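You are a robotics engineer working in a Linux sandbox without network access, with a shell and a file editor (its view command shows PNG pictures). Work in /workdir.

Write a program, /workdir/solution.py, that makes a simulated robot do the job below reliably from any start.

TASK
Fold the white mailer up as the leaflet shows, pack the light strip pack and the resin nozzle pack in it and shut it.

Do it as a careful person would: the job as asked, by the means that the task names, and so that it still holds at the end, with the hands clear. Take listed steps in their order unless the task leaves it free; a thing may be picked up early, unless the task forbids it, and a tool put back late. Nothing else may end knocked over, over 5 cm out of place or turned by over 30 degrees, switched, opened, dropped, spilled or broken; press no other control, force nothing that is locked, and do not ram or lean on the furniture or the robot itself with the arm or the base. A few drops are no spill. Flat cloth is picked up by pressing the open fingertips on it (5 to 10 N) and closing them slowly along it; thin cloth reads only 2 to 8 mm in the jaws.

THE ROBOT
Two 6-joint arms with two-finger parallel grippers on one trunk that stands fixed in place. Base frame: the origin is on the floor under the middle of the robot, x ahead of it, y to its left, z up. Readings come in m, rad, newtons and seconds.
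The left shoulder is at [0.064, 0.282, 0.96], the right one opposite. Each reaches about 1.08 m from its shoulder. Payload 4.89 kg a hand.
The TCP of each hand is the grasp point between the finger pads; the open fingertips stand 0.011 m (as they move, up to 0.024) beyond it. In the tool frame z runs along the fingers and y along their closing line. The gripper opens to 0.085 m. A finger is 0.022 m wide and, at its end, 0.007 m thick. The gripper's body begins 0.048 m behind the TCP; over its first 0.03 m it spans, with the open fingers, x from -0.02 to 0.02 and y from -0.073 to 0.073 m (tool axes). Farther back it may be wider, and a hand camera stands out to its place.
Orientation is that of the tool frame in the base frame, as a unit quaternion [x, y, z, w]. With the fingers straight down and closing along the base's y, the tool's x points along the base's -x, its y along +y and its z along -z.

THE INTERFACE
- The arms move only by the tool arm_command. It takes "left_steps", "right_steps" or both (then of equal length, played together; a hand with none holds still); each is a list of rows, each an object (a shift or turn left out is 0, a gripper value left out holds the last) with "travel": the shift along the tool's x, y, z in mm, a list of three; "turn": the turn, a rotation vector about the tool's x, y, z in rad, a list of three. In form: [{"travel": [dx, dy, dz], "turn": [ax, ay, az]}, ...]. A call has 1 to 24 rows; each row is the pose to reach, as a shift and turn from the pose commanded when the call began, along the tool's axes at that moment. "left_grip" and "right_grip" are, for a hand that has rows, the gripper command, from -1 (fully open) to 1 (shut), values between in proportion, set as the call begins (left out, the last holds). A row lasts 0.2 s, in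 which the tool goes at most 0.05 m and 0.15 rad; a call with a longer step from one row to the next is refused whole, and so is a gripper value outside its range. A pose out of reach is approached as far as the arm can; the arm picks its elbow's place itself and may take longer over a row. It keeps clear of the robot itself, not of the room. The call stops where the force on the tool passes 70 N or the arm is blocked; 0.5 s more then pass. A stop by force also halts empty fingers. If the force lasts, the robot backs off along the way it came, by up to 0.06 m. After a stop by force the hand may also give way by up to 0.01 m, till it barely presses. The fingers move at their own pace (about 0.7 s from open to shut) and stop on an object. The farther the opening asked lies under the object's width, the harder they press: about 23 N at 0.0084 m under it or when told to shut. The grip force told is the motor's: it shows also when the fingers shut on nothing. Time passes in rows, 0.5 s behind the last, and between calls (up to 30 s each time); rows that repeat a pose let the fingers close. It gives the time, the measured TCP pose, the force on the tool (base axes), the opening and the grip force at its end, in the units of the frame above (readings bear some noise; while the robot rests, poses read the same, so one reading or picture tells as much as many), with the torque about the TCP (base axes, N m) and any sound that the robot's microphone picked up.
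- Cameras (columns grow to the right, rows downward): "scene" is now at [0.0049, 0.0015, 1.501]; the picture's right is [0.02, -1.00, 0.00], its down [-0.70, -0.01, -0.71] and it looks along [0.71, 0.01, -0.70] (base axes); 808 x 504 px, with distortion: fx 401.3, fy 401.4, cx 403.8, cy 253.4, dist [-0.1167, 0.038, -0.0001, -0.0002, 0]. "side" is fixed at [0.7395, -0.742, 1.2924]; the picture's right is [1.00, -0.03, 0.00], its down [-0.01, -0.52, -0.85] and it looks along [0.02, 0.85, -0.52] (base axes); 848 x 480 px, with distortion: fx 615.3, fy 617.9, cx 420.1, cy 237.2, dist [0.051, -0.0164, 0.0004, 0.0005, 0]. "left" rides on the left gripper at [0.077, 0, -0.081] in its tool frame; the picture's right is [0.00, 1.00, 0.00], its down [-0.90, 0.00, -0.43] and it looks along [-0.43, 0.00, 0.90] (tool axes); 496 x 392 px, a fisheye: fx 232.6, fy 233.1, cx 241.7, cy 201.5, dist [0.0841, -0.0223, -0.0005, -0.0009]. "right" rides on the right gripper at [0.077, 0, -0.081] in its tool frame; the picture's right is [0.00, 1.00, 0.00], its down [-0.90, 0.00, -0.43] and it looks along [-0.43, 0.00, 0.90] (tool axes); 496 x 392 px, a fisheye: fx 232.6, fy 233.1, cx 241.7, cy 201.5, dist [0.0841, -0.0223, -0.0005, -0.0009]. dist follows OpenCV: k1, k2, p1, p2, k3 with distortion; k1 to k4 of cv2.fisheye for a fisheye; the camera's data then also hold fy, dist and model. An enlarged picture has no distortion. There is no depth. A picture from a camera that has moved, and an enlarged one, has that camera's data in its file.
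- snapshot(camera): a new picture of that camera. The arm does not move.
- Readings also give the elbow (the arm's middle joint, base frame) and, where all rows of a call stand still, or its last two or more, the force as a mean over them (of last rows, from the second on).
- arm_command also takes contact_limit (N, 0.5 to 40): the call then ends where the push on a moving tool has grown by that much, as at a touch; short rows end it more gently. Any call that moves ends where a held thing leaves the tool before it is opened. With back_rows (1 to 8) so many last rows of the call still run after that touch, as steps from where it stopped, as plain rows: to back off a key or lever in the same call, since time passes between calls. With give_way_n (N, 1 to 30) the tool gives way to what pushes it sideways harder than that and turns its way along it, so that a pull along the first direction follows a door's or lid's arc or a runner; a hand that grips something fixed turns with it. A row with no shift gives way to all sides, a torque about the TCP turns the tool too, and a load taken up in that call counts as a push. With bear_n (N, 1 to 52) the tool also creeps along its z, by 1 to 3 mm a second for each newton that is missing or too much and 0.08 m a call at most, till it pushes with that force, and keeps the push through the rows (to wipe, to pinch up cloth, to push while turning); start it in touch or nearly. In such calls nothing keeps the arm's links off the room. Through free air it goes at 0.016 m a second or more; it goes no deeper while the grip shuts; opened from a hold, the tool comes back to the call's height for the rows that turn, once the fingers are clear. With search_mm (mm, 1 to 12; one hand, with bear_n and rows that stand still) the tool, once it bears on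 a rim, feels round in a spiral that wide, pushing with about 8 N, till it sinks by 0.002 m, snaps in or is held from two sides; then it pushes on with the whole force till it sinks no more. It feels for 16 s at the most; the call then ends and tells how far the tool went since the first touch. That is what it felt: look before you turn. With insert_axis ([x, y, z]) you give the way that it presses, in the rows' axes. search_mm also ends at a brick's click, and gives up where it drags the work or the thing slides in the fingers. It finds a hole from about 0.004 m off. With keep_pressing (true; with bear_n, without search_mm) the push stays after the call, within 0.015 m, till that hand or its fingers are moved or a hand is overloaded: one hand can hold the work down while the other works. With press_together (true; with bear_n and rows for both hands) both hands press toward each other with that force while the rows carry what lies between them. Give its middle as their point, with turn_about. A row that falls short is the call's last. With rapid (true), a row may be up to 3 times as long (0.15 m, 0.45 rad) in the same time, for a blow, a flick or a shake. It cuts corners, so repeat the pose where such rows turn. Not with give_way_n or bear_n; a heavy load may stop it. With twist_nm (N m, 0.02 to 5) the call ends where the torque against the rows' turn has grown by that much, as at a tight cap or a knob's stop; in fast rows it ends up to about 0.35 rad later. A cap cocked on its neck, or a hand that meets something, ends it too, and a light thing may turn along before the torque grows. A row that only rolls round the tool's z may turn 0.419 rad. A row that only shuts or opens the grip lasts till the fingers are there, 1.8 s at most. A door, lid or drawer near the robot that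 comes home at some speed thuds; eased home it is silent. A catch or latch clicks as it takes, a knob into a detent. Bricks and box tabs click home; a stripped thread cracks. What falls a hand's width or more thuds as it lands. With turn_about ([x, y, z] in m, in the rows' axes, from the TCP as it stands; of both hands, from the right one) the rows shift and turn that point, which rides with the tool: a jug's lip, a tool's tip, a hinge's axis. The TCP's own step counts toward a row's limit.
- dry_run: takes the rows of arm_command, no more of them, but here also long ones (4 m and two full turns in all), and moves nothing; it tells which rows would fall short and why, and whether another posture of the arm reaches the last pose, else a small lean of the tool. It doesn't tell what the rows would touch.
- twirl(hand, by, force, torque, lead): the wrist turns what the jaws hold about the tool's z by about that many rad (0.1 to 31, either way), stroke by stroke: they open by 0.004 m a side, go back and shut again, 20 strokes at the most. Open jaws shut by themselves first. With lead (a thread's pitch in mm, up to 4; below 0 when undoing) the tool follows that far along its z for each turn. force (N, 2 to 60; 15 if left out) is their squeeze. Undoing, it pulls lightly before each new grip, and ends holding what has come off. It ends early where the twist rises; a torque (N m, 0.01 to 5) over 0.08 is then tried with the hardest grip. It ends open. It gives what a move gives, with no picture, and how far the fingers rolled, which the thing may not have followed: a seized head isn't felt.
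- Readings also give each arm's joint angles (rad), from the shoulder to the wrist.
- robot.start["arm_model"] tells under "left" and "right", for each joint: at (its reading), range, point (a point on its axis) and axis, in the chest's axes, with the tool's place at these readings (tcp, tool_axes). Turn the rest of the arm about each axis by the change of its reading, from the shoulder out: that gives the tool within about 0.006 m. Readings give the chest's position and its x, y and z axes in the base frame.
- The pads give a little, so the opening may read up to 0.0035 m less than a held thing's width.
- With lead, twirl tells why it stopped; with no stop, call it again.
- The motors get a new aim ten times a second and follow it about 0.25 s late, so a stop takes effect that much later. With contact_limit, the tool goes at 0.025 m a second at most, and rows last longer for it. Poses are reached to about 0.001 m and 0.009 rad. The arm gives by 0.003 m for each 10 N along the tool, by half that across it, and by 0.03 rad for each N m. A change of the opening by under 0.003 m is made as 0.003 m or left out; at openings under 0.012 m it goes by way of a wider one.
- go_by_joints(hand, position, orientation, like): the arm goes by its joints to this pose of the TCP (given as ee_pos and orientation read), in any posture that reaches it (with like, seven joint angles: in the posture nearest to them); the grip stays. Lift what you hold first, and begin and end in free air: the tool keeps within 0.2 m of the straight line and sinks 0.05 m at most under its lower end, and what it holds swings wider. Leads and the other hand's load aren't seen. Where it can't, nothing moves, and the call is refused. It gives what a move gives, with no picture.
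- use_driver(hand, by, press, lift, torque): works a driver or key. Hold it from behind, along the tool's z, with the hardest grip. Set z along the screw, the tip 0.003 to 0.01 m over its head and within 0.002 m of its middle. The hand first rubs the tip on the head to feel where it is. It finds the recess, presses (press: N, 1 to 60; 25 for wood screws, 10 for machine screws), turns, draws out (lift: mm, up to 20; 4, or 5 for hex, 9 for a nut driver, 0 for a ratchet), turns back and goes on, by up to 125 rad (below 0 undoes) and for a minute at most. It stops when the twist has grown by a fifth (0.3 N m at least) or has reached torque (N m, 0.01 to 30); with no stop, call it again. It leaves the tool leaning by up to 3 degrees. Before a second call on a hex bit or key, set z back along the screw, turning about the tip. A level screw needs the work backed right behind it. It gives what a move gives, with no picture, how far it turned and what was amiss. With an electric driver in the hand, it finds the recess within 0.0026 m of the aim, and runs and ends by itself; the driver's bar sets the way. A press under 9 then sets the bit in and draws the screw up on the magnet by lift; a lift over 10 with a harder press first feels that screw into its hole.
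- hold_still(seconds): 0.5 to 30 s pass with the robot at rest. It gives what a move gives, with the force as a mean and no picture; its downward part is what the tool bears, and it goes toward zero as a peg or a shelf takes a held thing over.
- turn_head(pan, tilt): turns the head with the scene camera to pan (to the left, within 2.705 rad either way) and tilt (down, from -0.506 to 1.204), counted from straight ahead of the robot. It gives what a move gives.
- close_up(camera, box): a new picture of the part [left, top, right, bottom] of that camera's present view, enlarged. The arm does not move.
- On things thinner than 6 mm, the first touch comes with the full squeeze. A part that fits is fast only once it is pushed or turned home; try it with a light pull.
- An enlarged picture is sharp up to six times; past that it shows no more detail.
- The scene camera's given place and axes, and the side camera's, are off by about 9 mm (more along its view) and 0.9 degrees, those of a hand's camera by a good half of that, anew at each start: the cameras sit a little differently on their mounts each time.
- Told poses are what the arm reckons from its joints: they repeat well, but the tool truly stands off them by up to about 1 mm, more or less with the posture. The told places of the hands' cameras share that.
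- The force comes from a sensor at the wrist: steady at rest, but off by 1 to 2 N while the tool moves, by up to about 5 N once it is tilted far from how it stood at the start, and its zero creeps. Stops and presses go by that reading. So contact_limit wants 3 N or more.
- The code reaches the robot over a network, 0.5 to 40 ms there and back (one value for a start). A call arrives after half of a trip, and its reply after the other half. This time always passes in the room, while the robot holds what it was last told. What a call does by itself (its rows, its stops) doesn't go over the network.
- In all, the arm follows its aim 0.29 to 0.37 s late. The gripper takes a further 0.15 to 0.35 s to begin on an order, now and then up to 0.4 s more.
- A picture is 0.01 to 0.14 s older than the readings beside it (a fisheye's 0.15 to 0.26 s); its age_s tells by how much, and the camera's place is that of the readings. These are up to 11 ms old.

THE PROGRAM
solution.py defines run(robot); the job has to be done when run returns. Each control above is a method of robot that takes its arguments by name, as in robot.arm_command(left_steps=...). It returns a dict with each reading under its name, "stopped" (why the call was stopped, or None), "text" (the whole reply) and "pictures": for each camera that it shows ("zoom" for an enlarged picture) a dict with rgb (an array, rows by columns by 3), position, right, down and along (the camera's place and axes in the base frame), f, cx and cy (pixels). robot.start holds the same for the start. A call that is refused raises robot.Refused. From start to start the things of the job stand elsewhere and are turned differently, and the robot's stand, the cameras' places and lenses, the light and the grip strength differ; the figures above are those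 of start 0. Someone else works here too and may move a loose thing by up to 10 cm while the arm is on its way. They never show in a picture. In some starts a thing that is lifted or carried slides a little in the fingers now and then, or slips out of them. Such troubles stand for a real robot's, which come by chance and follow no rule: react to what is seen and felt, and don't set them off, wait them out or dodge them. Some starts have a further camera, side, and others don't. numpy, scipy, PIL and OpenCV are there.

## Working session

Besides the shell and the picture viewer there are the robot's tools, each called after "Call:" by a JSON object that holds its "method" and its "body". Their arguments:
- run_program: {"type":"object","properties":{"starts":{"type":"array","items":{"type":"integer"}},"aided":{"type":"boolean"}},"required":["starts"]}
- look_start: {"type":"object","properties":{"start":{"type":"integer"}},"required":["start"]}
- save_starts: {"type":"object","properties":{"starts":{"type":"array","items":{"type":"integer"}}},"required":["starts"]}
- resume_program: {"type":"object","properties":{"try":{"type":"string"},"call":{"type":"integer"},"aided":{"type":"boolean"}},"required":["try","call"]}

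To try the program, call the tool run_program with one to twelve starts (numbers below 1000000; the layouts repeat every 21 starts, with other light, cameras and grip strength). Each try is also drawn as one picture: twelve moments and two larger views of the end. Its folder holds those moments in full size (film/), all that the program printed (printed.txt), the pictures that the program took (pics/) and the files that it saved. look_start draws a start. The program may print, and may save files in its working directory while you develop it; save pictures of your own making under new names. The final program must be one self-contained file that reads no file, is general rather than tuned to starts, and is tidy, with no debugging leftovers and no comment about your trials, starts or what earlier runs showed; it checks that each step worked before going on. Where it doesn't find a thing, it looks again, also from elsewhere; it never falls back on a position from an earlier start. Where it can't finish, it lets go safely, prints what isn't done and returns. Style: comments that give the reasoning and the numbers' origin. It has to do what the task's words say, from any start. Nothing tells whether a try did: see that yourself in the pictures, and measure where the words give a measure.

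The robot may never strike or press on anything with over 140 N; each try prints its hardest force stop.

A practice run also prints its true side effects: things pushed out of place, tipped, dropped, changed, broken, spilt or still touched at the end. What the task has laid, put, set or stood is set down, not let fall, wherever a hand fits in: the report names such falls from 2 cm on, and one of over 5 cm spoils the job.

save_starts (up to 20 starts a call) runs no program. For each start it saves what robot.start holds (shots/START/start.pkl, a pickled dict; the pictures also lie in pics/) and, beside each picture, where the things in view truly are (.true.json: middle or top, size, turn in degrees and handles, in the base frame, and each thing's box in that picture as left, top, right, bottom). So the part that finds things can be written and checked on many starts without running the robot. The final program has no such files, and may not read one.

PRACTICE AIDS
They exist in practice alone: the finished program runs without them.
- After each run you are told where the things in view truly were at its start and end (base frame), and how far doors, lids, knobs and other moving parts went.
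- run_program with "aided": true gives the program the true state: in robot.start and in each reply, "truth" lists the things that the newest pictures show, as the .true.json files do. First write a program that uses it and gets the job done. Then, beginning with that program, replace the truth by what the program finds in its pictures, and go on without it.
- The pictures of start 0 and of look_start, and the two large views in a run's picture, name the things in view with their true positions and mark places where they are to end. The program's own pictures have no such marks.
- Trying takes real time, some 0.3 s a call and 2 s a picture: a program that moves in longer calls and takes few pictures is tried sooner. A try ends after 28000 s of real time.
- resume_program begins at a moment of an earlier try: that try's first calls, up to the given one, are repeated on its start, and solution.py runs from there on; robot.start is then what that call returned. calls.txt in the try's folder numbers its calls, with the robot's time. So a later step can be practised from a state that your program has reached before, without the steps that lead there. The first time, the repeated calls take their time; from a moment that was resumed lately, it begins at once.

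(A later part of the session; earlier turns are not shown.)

```bash
cd /workdir; cat src/c_stages.py; cat dev/aid.py; cat dev/m1.py dev/m5.py dev/m6.py
```

```text
class Job:
    def __init__(self, robot):
        self.hands = Hands(robot)
        self.box = None

    # ---- moves in the mailer's frame; u counts toward the side of the hand that moves

    def go(self, side, *poses, opening=None, **options):
        way = [self.box.pose(pose, side) for pose in poses] or [self.hands.aim[side]]
        return self.hands.move({side: way}, None if opening is None else {side: opening}, **options)

    def here(self, side, shift=(0, 0, 0)):
        point, axes = self.box.local_pose(self.hands.aim[side], side)
        return point + shift, axes

    def bear(self, side, force, *poses, **options):
        down = self.hands.aim[side][1].T @ -Z
        self.go(side, *poses, bear_n=force, insert_axis=down.tolist(), **options)

    def travel(self, side, pose, opening, height=200):
        """Up, across and down again."""
        start = self.here(side)
        lifted = [(np.array([p[0], p[1], max(p[2], height)]), r) for p, r in (start, pose)]
        self.go(side, lifted[0])
        self.go(side, lifted[1], pose, opening=opening)

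    def hold(self, side, u, v, axes, opening, force=30, height=200):
        self.travel(side, tips_at((u, v, 12), axes, opening), opening, height)
        self.press(side, force)

    def press(self, side, force):
        if not self.go(side, self.here(side, (0, 0, -18)), step=3, contact_limit=6):
            raise Trouble("the holding hand found nothing to press on")
        self.bear(side, force, still=8, keep_pressing=True)

    def let_go(self, side):
        self.go(side, self.here(side, (0, 0, 35)), step=10)
        self.hands.aim[side] = self.hands.pose(side)

    def reach_under(self, side, u, edge):
        """Brings the shut fingers under card that overhangs the table up to v = edge."""
        axes = attitude(out=30, back=-35)
        self.travel(side, touching(np.array([u, edge - 20, -24]), Z, axes), 0)
        self.go(side, touching(np.array([u, edge + 12, -24]), Z, axes), step=15)

    # ---- step 2

    def crease_back(self):
        self.hold(LEFT, 40, 90, attitude(out=10, spin=90), 24, force=20)

        def under(angle):
            c, s = cos_sin(angle)
            return touching(np.array([35, 54 - 152 * c, 1.4 + 152 * s]), s * V + c * Z,
                            attitude(out=30, back=-35))

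        self.reach_under(RIGHT, 35, -113)
        self.go(RIGHT, *[under(a) for a in np.linspace(0, 75, 12)], step=12, still=5)
        self.log('base up', RIGHT)
        self.go(RIGHT, *[under(a) for a in np.linspace(75, 20, 6)], step=20)
        self.go(RIGHT, self.here(RIGHT, (0, -45, 0)))
        self.let_go(LEFT)
        self.go(LEFT, self.here(LEFT, (80, 0, 140)))
        self.log('base rests', RIGHT)
        arc = [tips_at((32, 54 - 42 * c + 11, 3 + 42 * s), attitude(), 60) for c, s in map(cos_sin, (60, 45, 30, 12))]
        self.travel(RIGHT, (arc[0][0] + 40 * Z, attitude()), 60, height=220)
        self.go(RIGHT, *arc, step=6)
        self.press(RIGHT, 28)
        self.log('back creased', RIGHT)

    def front_push(self, angle):
        c, s = cos_sin(angle)
        return touching(np.array([35, -54 - 45 * c, 1.4 + 45 * s]), s * V + c * Z,
                        attitude(out=30, back=np.interp(angle, (30, 130), (-35, -15))))

    def crease_front(self):
        self.reach_under(LEFT, 35, -113)
        self.go(LEFT, *map(self.front_push, np.linspace(0, 90, 10)), step=8, still=3)
        self.go(LEFT, *map(self.front_push, np.linspace(90, 25, 6)), step=12)
        self.go(LEFT, self.here(LEFT, (0, -35, 0)))
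        self.log('front creased', LEFT)
        self.let_go(RIGHT)
        self.go(RIGHT, self.here(RIGHT, (100, 0, 100)))
        self.hold(LEFT, 182, 12, attitude(out=5, spin=90), 50, force=30, height=150)

    def overbend(self, push, end, top):
        """Bends a wall on from 130 degrees until the fingertip, as measured, holds it at `top`."""
        asked = 130
        for _ in range(4):
            point, axes = self.box.local_pose(self.hands.pose(RIGHT), RIGHT)
            corners = point + axes @ [0, 0, tip_depth(0)] + fingertip(0) @ axes.T
            outward, up = end * corners[:, 1] - 54, corners[:, 2] - 1.4
            reached = np.degrees(np.arctan2(up, outward) + 1.4 / np.hypot(up, outward)).max()
            if reached > top - 0.7:
                break
            way = np.linspace(asked, asked + (top - reached) * 1.2, 4)
            self.go(RIGHT, *map(push, way[1:]), step=3, still=3)
            asked = way[-1]
        self.log('over %.1f %.1f' % (asked, reached), RIGHT)
        self.hands.wait(12)
        self.go(RIGHT, *map(push, np.linspace(asked, 74, 14)), step=15)
        self.log('rests', RIGHT)

    def front_wall(self, top=154):
        start = self.front_push(25)
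        self.travel(RIGHT, (start[0] - 35 * V, start[1]), 0, height=130)
        self.go(RIGHT, *map(self.front_push, np.linspace(25, 130, 12)), step=8, still=2)
        self.overbend(self.front_push, -1, top)
        self.go(RIGHT, self.here(RIGHT, (20, -20, 80)))

    def back_wall(self, top=154):
        def push(angle, u=50):
            c, s = cos_sin(angle)
            radius = np.interp(angle, (45, 85, 130), (180, 145, 70))
            return touching(np.array([u, 54 + radius * c, 1.4 + radius * s]), -s * V + c * Z,
                            attitude(out=np.interp(angle, (110, 145), (58, 35)),
                                     back=np.interp(angle, (30, 70, 100), (-10, 22, 10))))

        self.travel(RIGHT, push(18, 130), 0)
        self.go(RIGHT, push(18), step=20)
        self.go(RIGHT, *[push(a) for a in np.linspace(18, 130, 20)], step=12, still=2)
        self.overbend(push, 1, top)
        self.go(RIGHT, self.here(RIGHT, (120, 0, 20)))

    # ---- step 3

    def ear(self, side, end, top=150):
        def push(angle):
            c, s = cos_sin(angle)
            radius = np.interp(angle, (70, 110), (42, 36))
            if end < 0:
                axes = attitude(out=np.interp(angle, (0, 90, 140), (15, 25, 20)),
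                                back=np.interp(angle, (0, 90, 140), (-15, -5, 5)))
            else:
                axes = attitude(out=np.interp(angle, (40, 90, 140), (45, 32, 20)),
                                back=np.interp(angle, (0, 40, 90, 140), (12, 8, -7, -17)))
            point, axes = touching(np.array([84.8 + radius * c, end * (54 - radius * s), 10]),
                                   -s * U - end * c * V, axes)
            lowest = (point + axes @ [0, 0, tip_depth(0)] + fingertip(0) @ axes.T)[:, 2].min()
            return point + Z * (6 - lowest), axes

        start = push(-48)
        self.travel(side, (start[0] + [50, 0, 30], start[1]), 0, height=130)
        self.go(side, start, step=20)
        self.go(side, *[push(a) for a in np.linspace(-48, 40, 6)], step=6)
        self.go(side, *[push(a) for a in np.linspace(40, 90, 5)], step=6)
        self.go(side, *[push(a) for a in np.linspace(90, top, 6)], step=5, still=3)
        self.hands.wait(5)
        self.log('ear over', side)
        self.go(side, *[push(a) for a in np.linspace(top, 60, 8)], step=8)
        self.go(side, self.here(side, (50, 0, 40)))
        self.log('ear rests', side)

    # ---- steps 4 and 5

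    def raise_side(self, side):
        def push(angle):
            c, s = cos_sin(angle)
            return touching(np.array([88.2 + 90 * c, np.interp(angle, (20, 60), (-38, -25)), 1.4 + 90 * s]),
                            -s * U + c * Z, attitude(out=30, back=-35))

        self.reach_under(side, 178, -50)
        self.go(side, *[push(a) for a in np.linspace(0, 50, 6)], step=10)
        self.log('side 50', side)
        self.go(side, *[push(a) for a in np.linspace(50, 93, 6)], step=6, still=10)
        self.log('side up', side)
        self.go(side, *[push(a) for a in np.linspace(93, 35, 6)], step=15)
        self.go(side, self.here(side, (40, -50, 0)))
        self.log('side rests', side)

    def roll_side(self, side, opening=40):
        def push(angle):
            """`angle` counts on from the outer wall's 90 degrees through both top creases."""
            outer, roll = min(angle, 90), max(angle - 90, 0)
            place = np.array([88.2, -8, 1.4])
            for length, slope in ((58.9, outer), (7, outer + roll / 2),
                                  (np.interp(roll, (0, 90, 120, 135), (36, 30, 35, 44)), outer + roll)):
                c, s = cos_sin(slope)
                place = place + length * np.array([c, 0, s])
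            out = np.interp(angle, (40, 90, 135, 180, 210, 225), (58, 50, 40, 25, 15, 8))
            return touching(place, -s * U + c * Z, attitude(out=out), opening)

        start = push(30)
        self.travel(side, (start[0] + [45, 0, 20], start[1]), opening, height=170)
        self.go(side, start, step=20)
        for a, b in ((30, 90), (90, 135), (135, 180), (180, 210), (210, 225)):
            self.go(side, *[push(a) for a in np.linspace(a, b, 5)], step=7, still=2)
            self.log('roll %d' % b, side)
        self.let_go(-side)
        self.go(-side, self.here(-side, (0, 0, 60)), self.here(-side, (100, -20, 140)))
        self.log('holder off', side)
        self.go(side, tips_at((89.6 - opening / 2, -8, 14), attitude(), opening), step=4, still=2)
        self.log('down', side)
        self.go(side, tips_at((84.7, -8, 12), attitude()), opening=0, step=4, still=6)
        self.log('pinched', side); pass
        self.go(side, opening=36, still=4)
        self.log('opened', side)


np.set_printoptions(precision=1, suppress=True, linewidth=200)
SHORT={'front wall':'front','back wall':'back','lid':'lid','tuck flap':'tuck'}
for s_,n_ in (('right ','R'),('left ','L')):
    for a_,b_ in (('front ear','fe'),('back ear','be'),('lid wing','wing'),('outer wall','out'),('wall top','top'),('inner wall','in')): SHORT[s_+a_]=n_+b_
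def t_angles(r):
    return {SHORT.get(t['name'].replace('white mailer ',''),t['name']):t['now'] for t in r.get('truth',[]) if 'now' in t}
def t_thing(r,name='white mailer'):
    for t in r.get('truth',[]):
        if t['name']==name: return t
def t_frame(r):
    m=t_thing(r); return Frame([m['centre'][0]*1000,m['centre'][1]*1000,730],m['yaw'])
def _log(self,tag,side=RIGHT,box=None):
    H=self.hands; p,R=self.box.local_pose(H.pose(side),side); w=H.opening(side)
    F=self.box.axes.T@H.force(side)*[side,1,1]
    r=H.robot.close_up(camera='scene',box=box or self.view())
    m=t_thing(r); A=t_angles(r); self.A=A
    d='' if m is None else ' box %s %.0f t%s'%(self.box.local(np.array(m['centre'])*1000).round().astype(int),m['yaw']-self.box.yaw,m['tilt'])
    old=getattr(self,'seen',{}); ch=' '.join(f'{k}={v:.0f}' for k,v in A.items() if abs(v-old.get(k,0))>=0.8)
    self.seen={**old,**{k:v for k,v in A.items() if abs(v-old.get(k,0))>=0.8}}
    print(f"{tag}: t={H.reply['time_s']:.0f}",(p+R@[0,0,tip_depth(w)]).round().astype(int),'F',F.round().astype(int),'w%.0f'%w+d,ch,flush=True)
    self.truth=r
def _view(self):
    c=self.hands.robot.snapshot(camera='scene')['pictures']['scene'] if not hasattr(self,'cam0') else self.cam0
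    self.cam0=c
    P=self.box.point([0,10,50])/1000-c['position']; x=c['cx']+c['f']*(P@c['right'])/(P@c['along']); y=c['cy']+c['f']*(P@c['down'])/(P@c['along'])
    return [int(x-100),int(y-75),int(x+100),int(y+55)]
def _look(self):
    r=self.hands.robot.snapshot(camera='scene'); self.box=t_frame(r); self.A=t_angles(r); self.truth=r
Job.log=_log; Job.view=_view; Job.look=_look
_call=Hands.call
def _logged_call(self,rows,openings,options):
    why=_call(self,rows,openings,options)
    if 'ound' in self.reply['text'] or 'click' in self.reply['text']: print('   ',[l for l in self.reply['text'].split('\n') if 'ound' in l or 'click' in l])
    with open('calls.log','a') as f:
        extra=[l for l in self.reply['text'].split('\n') if not re.match(r'(left_|right_|time_s|chest|head|truth)',l)]
        f.write('t=%.1f %s n=%d %s %s e=%s | %s\n'%(self.reply['time_s'],list(rows),len(next(iter(rows.values()))),openings,{k:v for k,v in options.items() if k!='insert_axis'},[(self.pose(s)[0]-self.aim[s][0]).round(1).tolist() for s in rows],' '.join(extra)[:400]))
    return why
Hands.call=_logged_call

def run(robot):
    j=Job(robot); j.look(); edge=585
    j.go(RIGHT,j.here(RIGHT,(0,0,10)))
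    for k in range(3):
        goal=Frame([edge+25,-30,730],-90)
        if np.linalg.norm(goal.origin-j.box.origin)<3 and abs(goal.yaw-j.box.yaw)<1.5: break
        j.hold(LEFT,0,50,attitude(),85,force=12,height=100)
        p=j.here(LEFT); j.box=goal
        j.bear(LEFT,12,p,step=10,still=3)
        j.let_go(LEFT); j.log('dragged',LEFT); j.look()
    j.crease_back(); j.look()
    j.front_wall(); j.look()
    j.back_wall()

def run(robot):
    j=Job(robot); j.look()
    j.crease_front(); j.look()
    j.back_wall(); j.look()
    j.front_wall(); j.look()
    j.ear(RIGHT,1); j.ear(RIGHT,-1)
    j.let_go(LEFT); j.go(LEFT,j.here(LEFT,(30,0,100)))
    j.hold(RIGHT, 182, 12, attitude(out=5, spin=90), 50, force=25, height=130); j.look()
    j.ear(LEFT,1); j.ear(LEFT,-1)
    j.let_go(RIGHT); j.go(RIGHT,j.here(RIGHT,(30,0,100)))
    side=RIGHT
    j.hold(-side,50,-8,attitude(out=12,spin=90),20,force=20,height=150); j.look()
    j.raise_side(side); j.look()
    j.roll_side(side); j.look()

def run(robot):
    j=Job(robot); j.look()
    for side in (RIGHT,LEFT):
        j.hold(-side,50,-8,attitude(out=12,spin=90),20,force=20,height=150); j.look()
        j.raise_side(side); j.look()
        j.roll_side(side); j.look()
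        j.go(side,j.here(side,(100,0,60)))
```

```bash
cd /workdir; cat dev/geo.py; cat dev/chk.py dev/fake.py dev/fk.py dev/camlib.py dev/sheet.py dev/build.py
```

```text
import numpy as np, cv2, pickle
from scipy.spatial.transform import Rotation as Rot
from scipy.spatial import ConvexHull, cKDTree
def _r(ax,a): return Rot.from_rotvec(np.asarray(ax,float)*a).as_matrix()
def mx(P): return [(-u,v) for u,v in P]
def my(P): return [(u,-v) for u,v in P]
def sym(P): return P+mx(P)[::-1]
EAR=[(84.8,57.2),(130.3,57.3),(134.2,61.3),(134.2,94.7),(109.3,109),(84.8,111.6)]
WING=[(77.1,114.5),(88.7,118),(100.6,125.8),(114.5,141.6),(126.5,160),(126.5,193.2),(77.1,210.3)]
OUT=[(88.2,-54),(93,-55.4),(147.1,-55.4),(147.1,55.4),(93,55.4),(88.2,54)]
TOP=[(147.1,-51.5),(154.1,-51.5),(154.1,51.5),(147.1,51.5)]
INN=[(154.1,-51.5),(210.1,-48.2),(210.1,48.2),(154.1,51.5)]
PAN={'base':(None,None,None,[(-88.2,-54),(88.2,-54),(88.2,54),(-88.2,54)]),
 'front':('base',(0,-54),(-1,0),sym([(84.8,-54),(84.8,-113.2)])),
 'back':('base',(0,54),(1,0),sym([(84.8,54),(84.8,113.2)])),
 'lid':('back',(0,113.2),(1,0),sym([(77.1,113.2),(77.1,217.5)])),
 'tuck':('lid',(0,217.5),(1,0),sym([(72.2,217.5),(72.2,250),(66.3,264.4),(52,270.3)]))}
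for s,n in ((1,'R'),(-1,'L')):
    f=(lambda P:P) if s>0 else mx
    PAN[n+'fe']=('front',(s*84.8,0),(0,-s),f(my(EAR))); PAN[n+'be']=('back',(s*84.8,0),(0,-s),f(EAR))
    PAN[n+'wing']=('lid',(s*77.1,0),(0,-s),f(WING)); PAN[n+'out']=('base',(s*88.2,0),(0,-s),f(OUT))
    PAN[n+'top']=(n+'out',(s*147.1,0),(0,-s),f(TOP)); PAN[n+'in']=(n+'top',(s*154.1,0),(0,-s),f(INN))
def frames(A):
    T={'base':(np.eye(3),np.array([0,0,1.4]))}
    for n,(par,p,ax,_) in PAN.items():
        if par is None: continue
        R,t=T[par]; Q=_r((*ax,0),np.radians(A.get(n,0))); p=np.array([*p,0.])
        T[n]=(R@Q,t+R@(p-Q@p))
    return T
def poly_sdf(P,Q):
    P=np.asarray(P,float); a=P; b=np.roll(P,-1,0); e=b-a
    w=Q[:,None,:]-a; t=np.clip((w*e).sum(-1)/(e*e).sum(-1),0,1)
    d=np.linalg.norm(w-t[...,None]*e,axis=-1).min(1)
    cr=e[:,0]*w[...,1]-e[:,1]*w[...,0]
    return np.where((cr>=0).all(1)|(cr<=0).all(1),-d,d)
def panel_dist(n,T,X):
    R,t=T[n]; L=(X-t)@R; a=poly_sdf(PAN[n][3],L[:,:2]); b=np.abs(L[:,2])-1.4
    return np.hypot(np.maximum(a,0),np.maximum(b,0))+np.minimum(np.maximum(a,b),0)
def boxv(x,y,z): return np.array([(a,b,c) for a in x for b in y for c in z],float)
def prism(yz,hx): return np.array([(s*hx,y,z) for y,z in yz for s in (-1,1)],float)
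def bar(a,b,r,hx): return prism([(p[0]+r*np.cos(t),p[1]+r*np.sin(t)) for p in (a,b) for t in np.arange(8)*np.pi/4],hx)
def tipz(w): return -77.5+np.sqrt(57.5**2-(w/2-5.6)**2)+44.3
def grip_parts(w):
    G={}; tz=tipz(w); h=w/2
    ang=np.arcsin((37-0)/57.5)-np.arcsin((h-5.6)/57.5)
    kn=np.array([30.6,-83.5])+31.8*np.array([np.cos(ang-0.13),np.sin(ang-0.13)])
    for s,n in ((1,'+'),(-1,'-')):
        m=np.array([1,s,1.])
        G['pad'+n]=boxv((-11,11),(h,h+6.5),(tz-37.5,tz))*m
        G['backing'+n]=prism([(h+6,tz-6),(h+10,tz-6),(h+12.5,tz-10),(h+12.5,tz-38),(h+6,tz-38)],7.5)*m
        G['follower'+n]=bar((h+7.6,tz-44.3),(h+25.6,tz-50.8),6,14)*m
        G['link'+n]=bar((13.2,-77.5),(h+7.6,tz-44.3),6,17.5)*m
        G['coupler'+n]=bar(kn,(h+25.6,tz-50.8),6,15)*m
        G['driver'+n]=bar((30.6,-83.5),kn,7,6)*m
    G['palm']=prism([(-22,-48.5),(22,-48.5),(41,-78),(37,-100),(-37,-100),(-41,-78)],19.5)
    cyl=lambda r,z0,z1:np.array([(r*np.cos(t),r*np.sin(t),z) for t in np.arange(16)*np.pi/8 for z in (z0,z1)])
    G['body']=cyl(38,-98,-190)
    G['box']=boxv((-54,-31),(-14,14),(-120,-81))
    G['cam']=np.array([(x,y,z) for x,z in ((63,-92),(86,-82),(97,-105),(74,-116)) for y in (-13,13)],float)
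    G['stalk']=np.array([(x,y,z) for x,z in ((36,-126),(36,-116),(72,-110),(70,-100)) for y in (-5,5)],float)
    return G
def surf(Vs,d):
    H=ConvexHull(Vs); out=[]
    for tri in H.simplices:
        a,b,c=Vs[tri]; n=int(max(np.linalg.norm(b-a),np.linalg.norm(c-a),np.linalg.norm(c-b))/d)+1
        out+=[a+(b-a)*i/n+(c-a)*j/n for i in range(n+1) for j in range(n+1-i)]
    out=np.array(out); _,i=np.unique(np.round(out/(d*0.6)),axis=0,return_index=True)
    return np.vstack([out[i],Vs])
_c={}
def grip_cloud(w):
    w=int(round(w))
    if w not in _c:
        G=grip_parts(w); P=[surf(v,2.5 if k[:3] in('pad','bac') else 4 if k!='body' else 8) for k,v in G.items()]
        _c[w]=(np.vstack(P),np.concatenate([[k]*len(p) for k,p in zip(G,P)]))
    return _c[w]
def clear(p,R,w,A,lim=8,skip=()):
    """p: TCP in mailer frame mm. returns list of (dist,panel,part,point)"""
    C,N=grip_cloud(w); X=p+C@R.T; T=frames(A); out=[]
    for n in PAN:
        if n in skip: continue
        d=panel_dist(n,T,X); i=d.argmin()
        if d[i]<lim:
            out.append((round(d[i],1),n,str(N[i]),np.round(X[i]).astype(int).tolist()))
            m=~np.char.startswith(N,'pad')&~np.char.startswith(N,'backing')
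            if not m[i]:
                j=np.where(m)[0][d[m].argmin()]
                if d[j]<lim: out.append((round(d[j],1),n,str(N[j]),np.round(X[j]).astype(int).tolist()))
    i=X[:,2].argmin()
    if X[i,2]<lim: out.append((round(X[i,2],1),'table',str(N[i]),[]))
    return [(float(a),*b) for a,*b in sorted(out)]
# ---- arms
AM=pickle.load(open('/workdir/shots/0/start.pkl','rb'))['arm_model']
JI=[0,1,3,4,5,6]
def fk(h,q):
    m=AM[h]; R=np.eye(3); t=np.array([0,0,0.96]); pts=[];axs=[]
    for k,j in enumerate(JI):
        p=np.array(m['point'][j]); a=np.array(m['axis'][j]); a=a/np.linalg.norm(a)
        pts.append(t+R@p); axs.append(R@a)
        Q=_r(a,q[k]-m['at'][j]); t=t+R@(p-Q@p); R=R@Q
    return t+R@np.array(m['tcp']),R@np.array(m['tool_axes']).T,np.array(pts),np.array(axs)
def q0(h): return np.array(AM[h]['at'])[JI]
def ik(h,p,R,q=None):
    q=(q0(h) if q is None else q).copy()
    for it in range(200):
        P,Q,pts,axs=fk(h,q); e=np.r_[p-P,Rot.from_matrix(R@Q.T).as_rotvec()*0.3]
        if np.linalg.norm(e)<1e-4: break
        J=np.vstack([np.cross(axs,P-pts).T,axs.T*0.3]); dq=J.T@np.linalg.solve(J@J.T+1e-4*np.eye(6),e)
        q+=dq*min(1,0.2/np.abs(dq).max())
    rg=np.array(AM[h]['range'])[JI]
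    return q,np.linalg.norm(e),np.minimum(q-rg[:,0],rg[:,1]-q).min()
def capsules(h,q):
    P,Q,p,a=fk(h,q); n=a[3]*np.sign(np.dot(p[4]-p[3],a[3])); z=Q[:,2]; w3=p[5]-z*0.1; f=(w3-p[4])/0.1
    return [(p[2],p[3],0.042),(p[3]-n*0.055,p[4]-n*0.06,0.042),(p[4]-f*0.058,p[4]+f*0.05,0.042),(w3-z*0.058,p[5]+z*0.04,0.042)]
def arm_cloud(h,q,w):
    P,Q,_,_=fk(h,q); C,N=grip_cloud(w); X=[P+C[::3]@Q.T/1000]; r=[np.zeros(len(X[0]))]
    for a,b,rr in capsules(h,q): X.append(np.linspace(a,b,25)); r.append(np.full(25,rr))
    return np.vstack(X),np.concatenate(r)
def hands_gap(ql,wl,qr,wr):
    A,ra=arm_cloud('left',ql,wl); B,rb=arm_cloud('right',qr,wr)
    from scipy.spatial.distance import cdist
    return (cdist(A,B)-ra[:,None]-rb).min()*1000
def draw(A,hands,az=-30,el=30,sz=420,sc=1.0,ctr=(0,20,70)):
    az,el=np.radians([az,el]); d=np.array([np.sin(-az)*np.cos(el),np.cos(az)*np.cos(el),-np.sin(el)])
    r=np.cross(d,[0,0,1.]); r/=np.linalg.norm(r); dn=np.cross(d,r); M=np.array([r,dn,d])
    im=np.full((sz,sz,3),90,'u1'); zb=np.full((sz,sz),1e9); T=frames(A)
    def hull(Vs,col):
        H=ConvexHull(Vs); S=(Vs-ctr)@M.T*sc+[sz/2,sz/2,0]
        for tri,eq in zip(H.simplices,H.equations):
            if eq[:3]@d>-1e-3: continue
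            t=S[tri]; m=np.zeros((sz,sz),'u1'); cv2.fillConvexPoly(m,np.round(t[:,:2]*16).astype('i4'),1,8,4)
            ys,xs=np.nonzero(m); n=M@eq[:3]; z=t[0,2]-(n[0]*(xs-t[0,0])+n[1]*(ys-t[0,1]))/n[2]; z=np.clip(z,t[:,2].min(),t[:,2].max())
            k=z<zb[ys,xs]; zb[ys[k],xs[k]]=z[k]; im[ys[k],xs[k]]=np.array(col)*(0.6+0.4*eq[:3]@np.array([0.3,-0.5,0.81]))
    for i,(n,v) in enumerate(PAN.items()):
        R,t=T[n]; hull(np.array([(a,b,c) for a,b in v[3] for c in (-1.4,1.4)])@R.T+t,(255,255-(i%3)*15,255-(i%4)*15))
    for (p,R,w),col in zip(hands,((90,140,255),(255,160,90))):
        for k,v in grip_parts(w).items(): hull(p+v@R.T,col)
    return im
import sys; sys.path.insert(0,'/workdir/dev')
import fake, geo, numpy as np
globals().update(fake.load())
np.set_printoptions(precision=0,suppress=True)
def show(tag,pose,w,A,lim=8,skip=()):
    c=geo.clear(pose[0],pose[1],w,A,lim,skip)
    print(tag,' '.join(f'{n}/{part}:{d:.0f}' for d,n,part,p in c))
"""Kinematic stand-in: checks reach, joint limits and the gap between the arms."""
import numpy as np, sys
sys.path.insert(0,'/workdir/dev')
import geo
from scipy.spatial.transform import Rotation as Rot
class Fake:
    Refused=Exception
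    def __init__(s):
        s.q={h:geo.q0(h) for h in ('left','right')}; s.p={h:geo.fk(h,s.q[h])[:2] for h in s.q}; s.w={h:85. for h in s.q}
        s.start=s.rep(None); s.stat()
    def stat(s): s.gap=1e9; s.err=0; s.lim=9; s.sing=9; s.rows=0
    def rep(s,why):
        d={'stopped':why,'text':''}
        for h in s.q:
            d[h+'_ee_pos']=s.p[h][0].tolist(); d[h+'_orientation']=Rot.from_matrix(s.p[h][1]).as_quat().tolist()
            d[h+'_grip_width']=s.w[h]/1000; d[h+'_ft_force']=[0,0,0]; d[h+'_joint angles']=np.insert(s.q[h],2,0).tolist()
        return d
    def hold_still(s,seconds): return s.rep(None)
    def arm_command(s,**k):
        hs=[h for h in s.q if h+'_steps' in k]; p0=dict(s.p); n=len(k[hs[0]+'_steps']); why=None
        for h in hs:
            if h+'_grip' in k: s.w[h]=(1-k[h+'_grip'])*42.5
        if 'contact_limit' in k: n=(n+1)//2; why="stopped in row %d: as much as was asked; row's line"%n
        for i in range(n):
            for h in hs:
                r=k[h+'_steps'][i]; p=p0[h][0]+p0[h][1]@np.array(r['travel'])/1000; R=p0[h][1]@Rot.from_rotvec(r['turn']).as_matrix()
                assert np.linalg.norm(p-s.p[h][0])<0.05 and np.linalg.norm(Rot.from_matrix(R@s.p[h][1].T).as_rotvec())<0.15
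                s.p[h]=(p,R); s.q[h],e,l=geo.ik(h,p,R,s.q[h]); s.err=max(s.err,e); s.lim=min(s.lim,l); s.sing=min(s.sing,abs(np.sin(s.q[h][4])))
            s.rows+=1
            if i%2==0 or i==n-1: s.gap=min(s.gap,geo.hands_gap(s.q['left'],s.w['left'],s.q['right'],s.w['right']))
        return s.rep(why)
def load():
    import glob
    ns={}; exec(''.join(open(f).read() for f in sorted(glob.glob('/workdir/src/*.py'))),ns)
    def log(self,tag,side=1,box=None):
        r=self.hands.robot; print('  %-14s gap %4.0f err %4.1f lim %.2f sing %.2f elbow %.2f %.2f'%(tag,r.gap,r.err*1000,r.lim,r.sing,r.q['left'][2],r.q['right'][2])); r.stat()
    ns['Job'].log=log; ns['Job'].look=lambda s:None
    return ns
import sys; sys.path.insert(0,'/workdir/dev')
import fake
ns=fake.load()
for c in eval(sys.argv[2]) if len(sys.argv)>2 else ((705,-115),):
    print(c); j=ns['Job'](fake.Fake()); j.box=ns['Frame']([*c,730],-90); exec(sys.argv[1],{**ns,'j':j})
import numpy as np, json, cv2
def loadpic(path):
    c=json.load(open(path+'.json'))
    c={k:(np.array(v) if isinstance(v,list) else v) for k,v in c.items()}
    c['rgb']=cv2.imread(path+'.png')[...,::-1].copy()
    return c
def proj(c,P):
    P=np.asarray(P,float)-c['position']
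    X,Y,Z=P@c['right'],P@c['down'],P@c['along']
    fy=c.get('fy',c['f']); d=c.get('dist')
    if c.get('model')=='fisheye':
        r=np.hypot(X,Y)+1e-12; th=np.arctan2(r,Z); t2=th*th
        k=th*(1+d[0]*t2+d[1]*t2**2+d[2]*t2**3+d[3]*t2**4)/r
        return np.stack([c['cx']+c['f']*X*k,c['cy']+fy*Y*k],-1)
    x,y=X/Z,Y/Z
    if d is not None:
        r2=x*x+y*y;k=1+d[0]*r2+d[1]*r2*r2
        x,y=x*k+2*d[2]*x*y+d[3]*(r2+2*x*x),y*k+d[2]*(r2+2*y*y)+2*d[3]*x*y
    return np.stack([c['cx']+c['f']*x,c['cy']+fy*y],-1)
import sys,cv2,numpy as np
out=sys.argv[1]; cols=int(sys.argv[2]); w=int(sys.argv[3]); ims=[]
for f in sys.argv[4:]:
    im=cv2.imread(f); im=cv2.resize(im,(w,int(im.shape[0]*w/im.shape[1])),interpolation=cv2.INTER_AREA); cv2.putText(im,f.split('/')[-1][:-4],(4,14),0,0.45,(0,255,255),1); ims.append(im)
h=max(i.shape[0] for i in ims); ims=[np.pad(i,((0,h-i.shape[0]),(0,0),(0,0))) for i in ims]
while len(ims)%cols: ims.append(np.zeros_like(ims[0]))
cv2.imwrite(out,np.vstack([np.hstack(ims[i:i+cols]) for i in range(0,len(ims),cols)]))
import sys,glob
src=''.join(open(f).read() for f in sorted(glob.glob('/workdir/src/*.py')))
for f in sys.argv[1:]: src+=open('/workdir/dev/'+f).read()
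open('/workdir/solution.py','w').write(src)
compile(src,'solution.py','exec')
```

View /workdir/start0/pics/000_scene.png

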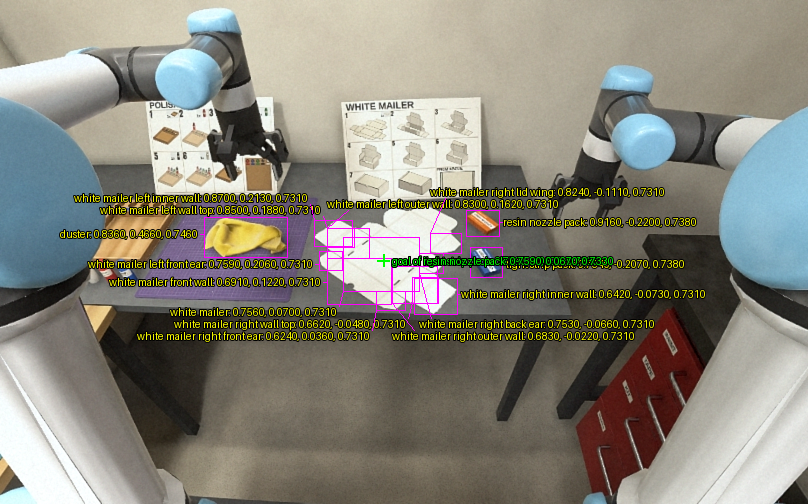

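```bash
cd /workdir; ls pics runs/022_start18 runs/022_start18/pics | head -80; cat runs/022_start18/printed.txt | tail -40; cat runs/024_start18/printed.txt | tail -30; cat dev/m7.py
```

```text
pics:
a.png
leaf.png
rect.png
starts0.png
starts1.png
starts2.png
tops.png

runs/022_start18:
calls.log
calls.txt
film
film.png
pics
printed.txt
solution.py

runs/022_start18/pics:
179_zoom.json
179_zoom.png
180_scene.json
180_scene.png
185_scene.json
185_scene.png
190_scene.json
190_scene.png
191_zoom.json
191_zoom.png
194_zoom.json
194_zoom.png
197_zoom.json
197_zoom.png
198_scene.json
198_scene.png
203_zoom.json
203_zoom.png
205_zoom.json
205_zoom.png
207_zoom.json
207_zoom.png
210_zoom.json
210_zoom.png
212_zoom.json
212_zoom.png
215_zoom.json
215_zoom.png
217_zoom.json
217_zoom.png
219_zoom.json
219_zoom.png
221_zoom.json
221_zoom.png
223_zoom.json
223_zoom.png
224_scene.json
224_scene.png
230_scene.json
230_scene.png
side 50: tip [154.1 -25.5  55.3] e [ 0.2 -0.3  0.3] F [ 2.4 -2.2 -2.3] w0.0 box [0 3 1] 2 t0 Lfe=81 Rin=5 Lbe=79 Rtop=6 front=82 Rfe=80 back=82 Rout=48 Rbe=79
side up: tip [ 94.4 -16.4  87.3] e [ 0.3 -0.6 -0.2] F [ 3.2 -2.5 -1.6] w0.0 box [-1  4  1] 3 t0 Lfe=81 Rin=3 Lbe=79 Rtop=5 Rfe=90 front=80 Rout=90 back=80 Rbe=90
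side rests: tip [208.4 -82.2  36. ] e [-0.1  0.   0.4] F [ 0.3 -2.2 -1.8] w0.0 box [-1  4  1] 3 t0 Lfe=81 Lbe=79 front=80 back=80 lid=1 Rin=1 Rtop=1 Rfe=80
roll 90: tip [106.4  -7.2  80.9] e [-0.2  0.9 -0.2] F [ 1.8 -2.   1.3] w40.0 box [0 0 1] 0 t0 Rin=2 Lfe=81 Rtop=3 Lbe=79 Rout=88 front=80 Rfe=89 Rbe=89 back=78
roll 135: tip [81.7 -7.1 76.3] e [-0.   0.9  0.5] F [ 2.7 -2.3  3.3] w40.0 box [0 0 1] 0 t0 Rin=13 Rtop=26 Lfe=81 Lbe=79 Rout=92 Rfe=99 front=80 Rbe=98 back=78
roll 180: tip [72.4 -7.2 58.8] e [-0.2  0.8  0.6] F [ 2.  -1.9  4.2] w40.0 box [0 0 1] 0 t0 Rtop=64 Rin=18 Lfe=81 Rout=91 Rfe=95 Lbe=79 Rbe=96 front=80 back=79
roll 210: tip [70.5 -7.1 43.6] e [-0.3  0.8  1. ] F [ 1.3 -1.7  3.7] w40.0 box [0 0 1] 0 t0 Rtop=70 Rin=44 Rout=91 Rfe=96 Lfe=81 Rbe=98 Lbe=79 front=80 back=79
roll 225: tip [69.6 -6.9 31.4] e [-0.1  1.   1.1] F [ 1.8 -0.9  4.8] w40.4 box [0 0 1] 0 t0 Rtop=69 Rin=61 Rout=91 Rfe=96 Lfe=81 Rbe=97 Lbe=79 front=80 back=79
holder off: tip [69.3 -7.1 30.7] e [-0.3  0.9  0.4] F [ 1.4 -1.2  3.2] w40.4 box [0 0 1] 0 t0 Rtop=70 Rin=63 Rout=91 Rfe=95 Rbe=96 front=80 back=79 lid=1 Lfe=81 Lbe=79
down: tip [69.6 -7.3 13.4] e [ 0.1  0.8 -0.7] F [ 0.  -0.2  1.4] w40.4 box [-1  0  2] 0 t0 Rin=79 Rout=89 Rtop=68 Rfe=90 Rbe=90 front=80 back=80 lid=1 Lfe=81 Lbe=79
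pinched: tip [84.3 -7.8 11.9] e [-0.3  0.3  0.2] F [ 0.1 -0.2  2.9] w9.2 box [-1 -1  2] 0 t0 Rin=112 Rout=90 Rtop=67 Rfe=90 Rbe=90 front=81 back=80 lid=1 Lfe=81 Lbe=79
opened: tip [84.3 -7.8 12.4] e [-0.3  0.3  0.2] F [-0.5 -0.2  1.2] w25.6 box [ 7 -1  2] 0 t0 Rin=102 Rout=89 Rtop=60 Rfe=89 Rbe=89 front=81 back=81 lid=1 Lfe=81 Lbe=79
side done: tip [ 84.4  -8.2 101.4] e [-0.2 -0.2 -0.8] F [ 0.   0.3 -0.6] w25.6 box [ 12 -23  67] 5 t46 Rfe=89 Rin=101 Rout=89 Rtop=59 Rbe=89 front=80 back=80 Lfe=81 Lout=1
Traceback (most recent call last):
  File "solution.py", line 413, in run
    j.raise_side(side); j.look()
    ~~~~~~~~~~~~^^^^^^
  File "solution.py", line 333, in raise_side
    self.reach_under(side, 178, -50)
    ~~~~~~~~~~~~~~~~^^^^^^^^^^^^^^^^
  File "solution.py", line 228, in reach_under
    self.travel(side, touching(np.array([u, edge - 20, -24]), Z, axes), 0)
    ~~~~~~~~~~~^^^^^^^^^^^^^^^^^^^^^^^^^^^^^^^^^^^^^^^^^^^^^^^^^^^^^^^^^^^
  File "solution.py", line 210, in travel
    self.go(side, lifted[1], pose, opening=opening)
    ~~~~~~~^^^^^^^^^^^^^^^^^^^^^^^^^^^^^^^^^^^^^^^^
  File "solution.py", line 195, in go
    return self.hands.move({side: way}, None if opening is None else {side: opening}, **options)
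           ~~~~~~~~~~~~~~~^^^^^^^^^^^^^^^^^^^^^^^^^^^^^^^^^^^^^^^^^^^^^^^^^^^^^^^^^^^^^^^^^^^^^^
  File "solution.py", line 178, in move
    raise Trouble(f"a hand was stopped ({why})")
<run_path>.Trouble: a hand was stopped (out of reach)
front creased: t=86 [  39 -132    3] F [-1  0  1] w0 box [0 1 1] 0 t0 back=31 front=45
over 159.4 153.8: t=121 [45  2 36] F [ 0  8 17] w0 box [ 0 -1  1] 0 t0 Rbe=-24 back=148 Lbe=-24 lid=18
rests: t=138 [ 48 109 144] F [ 0 -2  4] w0 box [ 0 -1  2] 0 t0 Lbe=-25 lid=6 Rbe=-25 back=93
over 158.7 157.2: t=153 [ 30 -18  23] F [ 1 -5  6] w0 box [-2 24  1] 6 t0 front=131 back=91
rests: t=169 [ 34 -77  38] F [ 1 -2 -1] w0 box [-2 24  2] 6 t0 front=78
Traceback (most recent call last):
  File "solution.py", line 428, in run
    j.ear(RIGHT,1); j.ear(RIGHT,-1)
    ~~~~~^^^^^^^^^
  File "solution.py", line 330, in ear
    self.go(side, *[push(a) for a in np.linspace(40, 90, 5)], step=6)
    ~~~~~~~^^^^^^^^^^^^^^^^^^^^^^^^^^^^^^^^^^^^^^^^^^^^^^^^^^^^^^^^^^
  File "solution.py", line 195, in go
    return self.hands.move({side: way}, None if opening is None else {side: opening}, **options)
           ~~~~~~~~~~~~~~~^^^^^^^^^^^^^^^^^^^^^^^^^^^^^^^^^^^^^^^^^^^^^^^^^^^^^^^^^^^^^^^^^^^^^^
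  File "solution.py", line 178, in move
    raise Trouble(f"a hand was stopped ({why})")
<run_path>.Trouble: a hand was stopped (stopped in row 3 (left hand): the force on the tool passed its limit at 70 N (the readings are from after the stop); the commanded pose is now the measured one)

def run(robot):
    j=Job(robot); j.look(); s=RIGHT
    j.log('start')
    for k in range(4):
        j.go(s,j.here(s,(0,0,-3)),step=1.5,still=3); j.log('down')
    j.go(s,opening=40,still=5); j.log('open')
```

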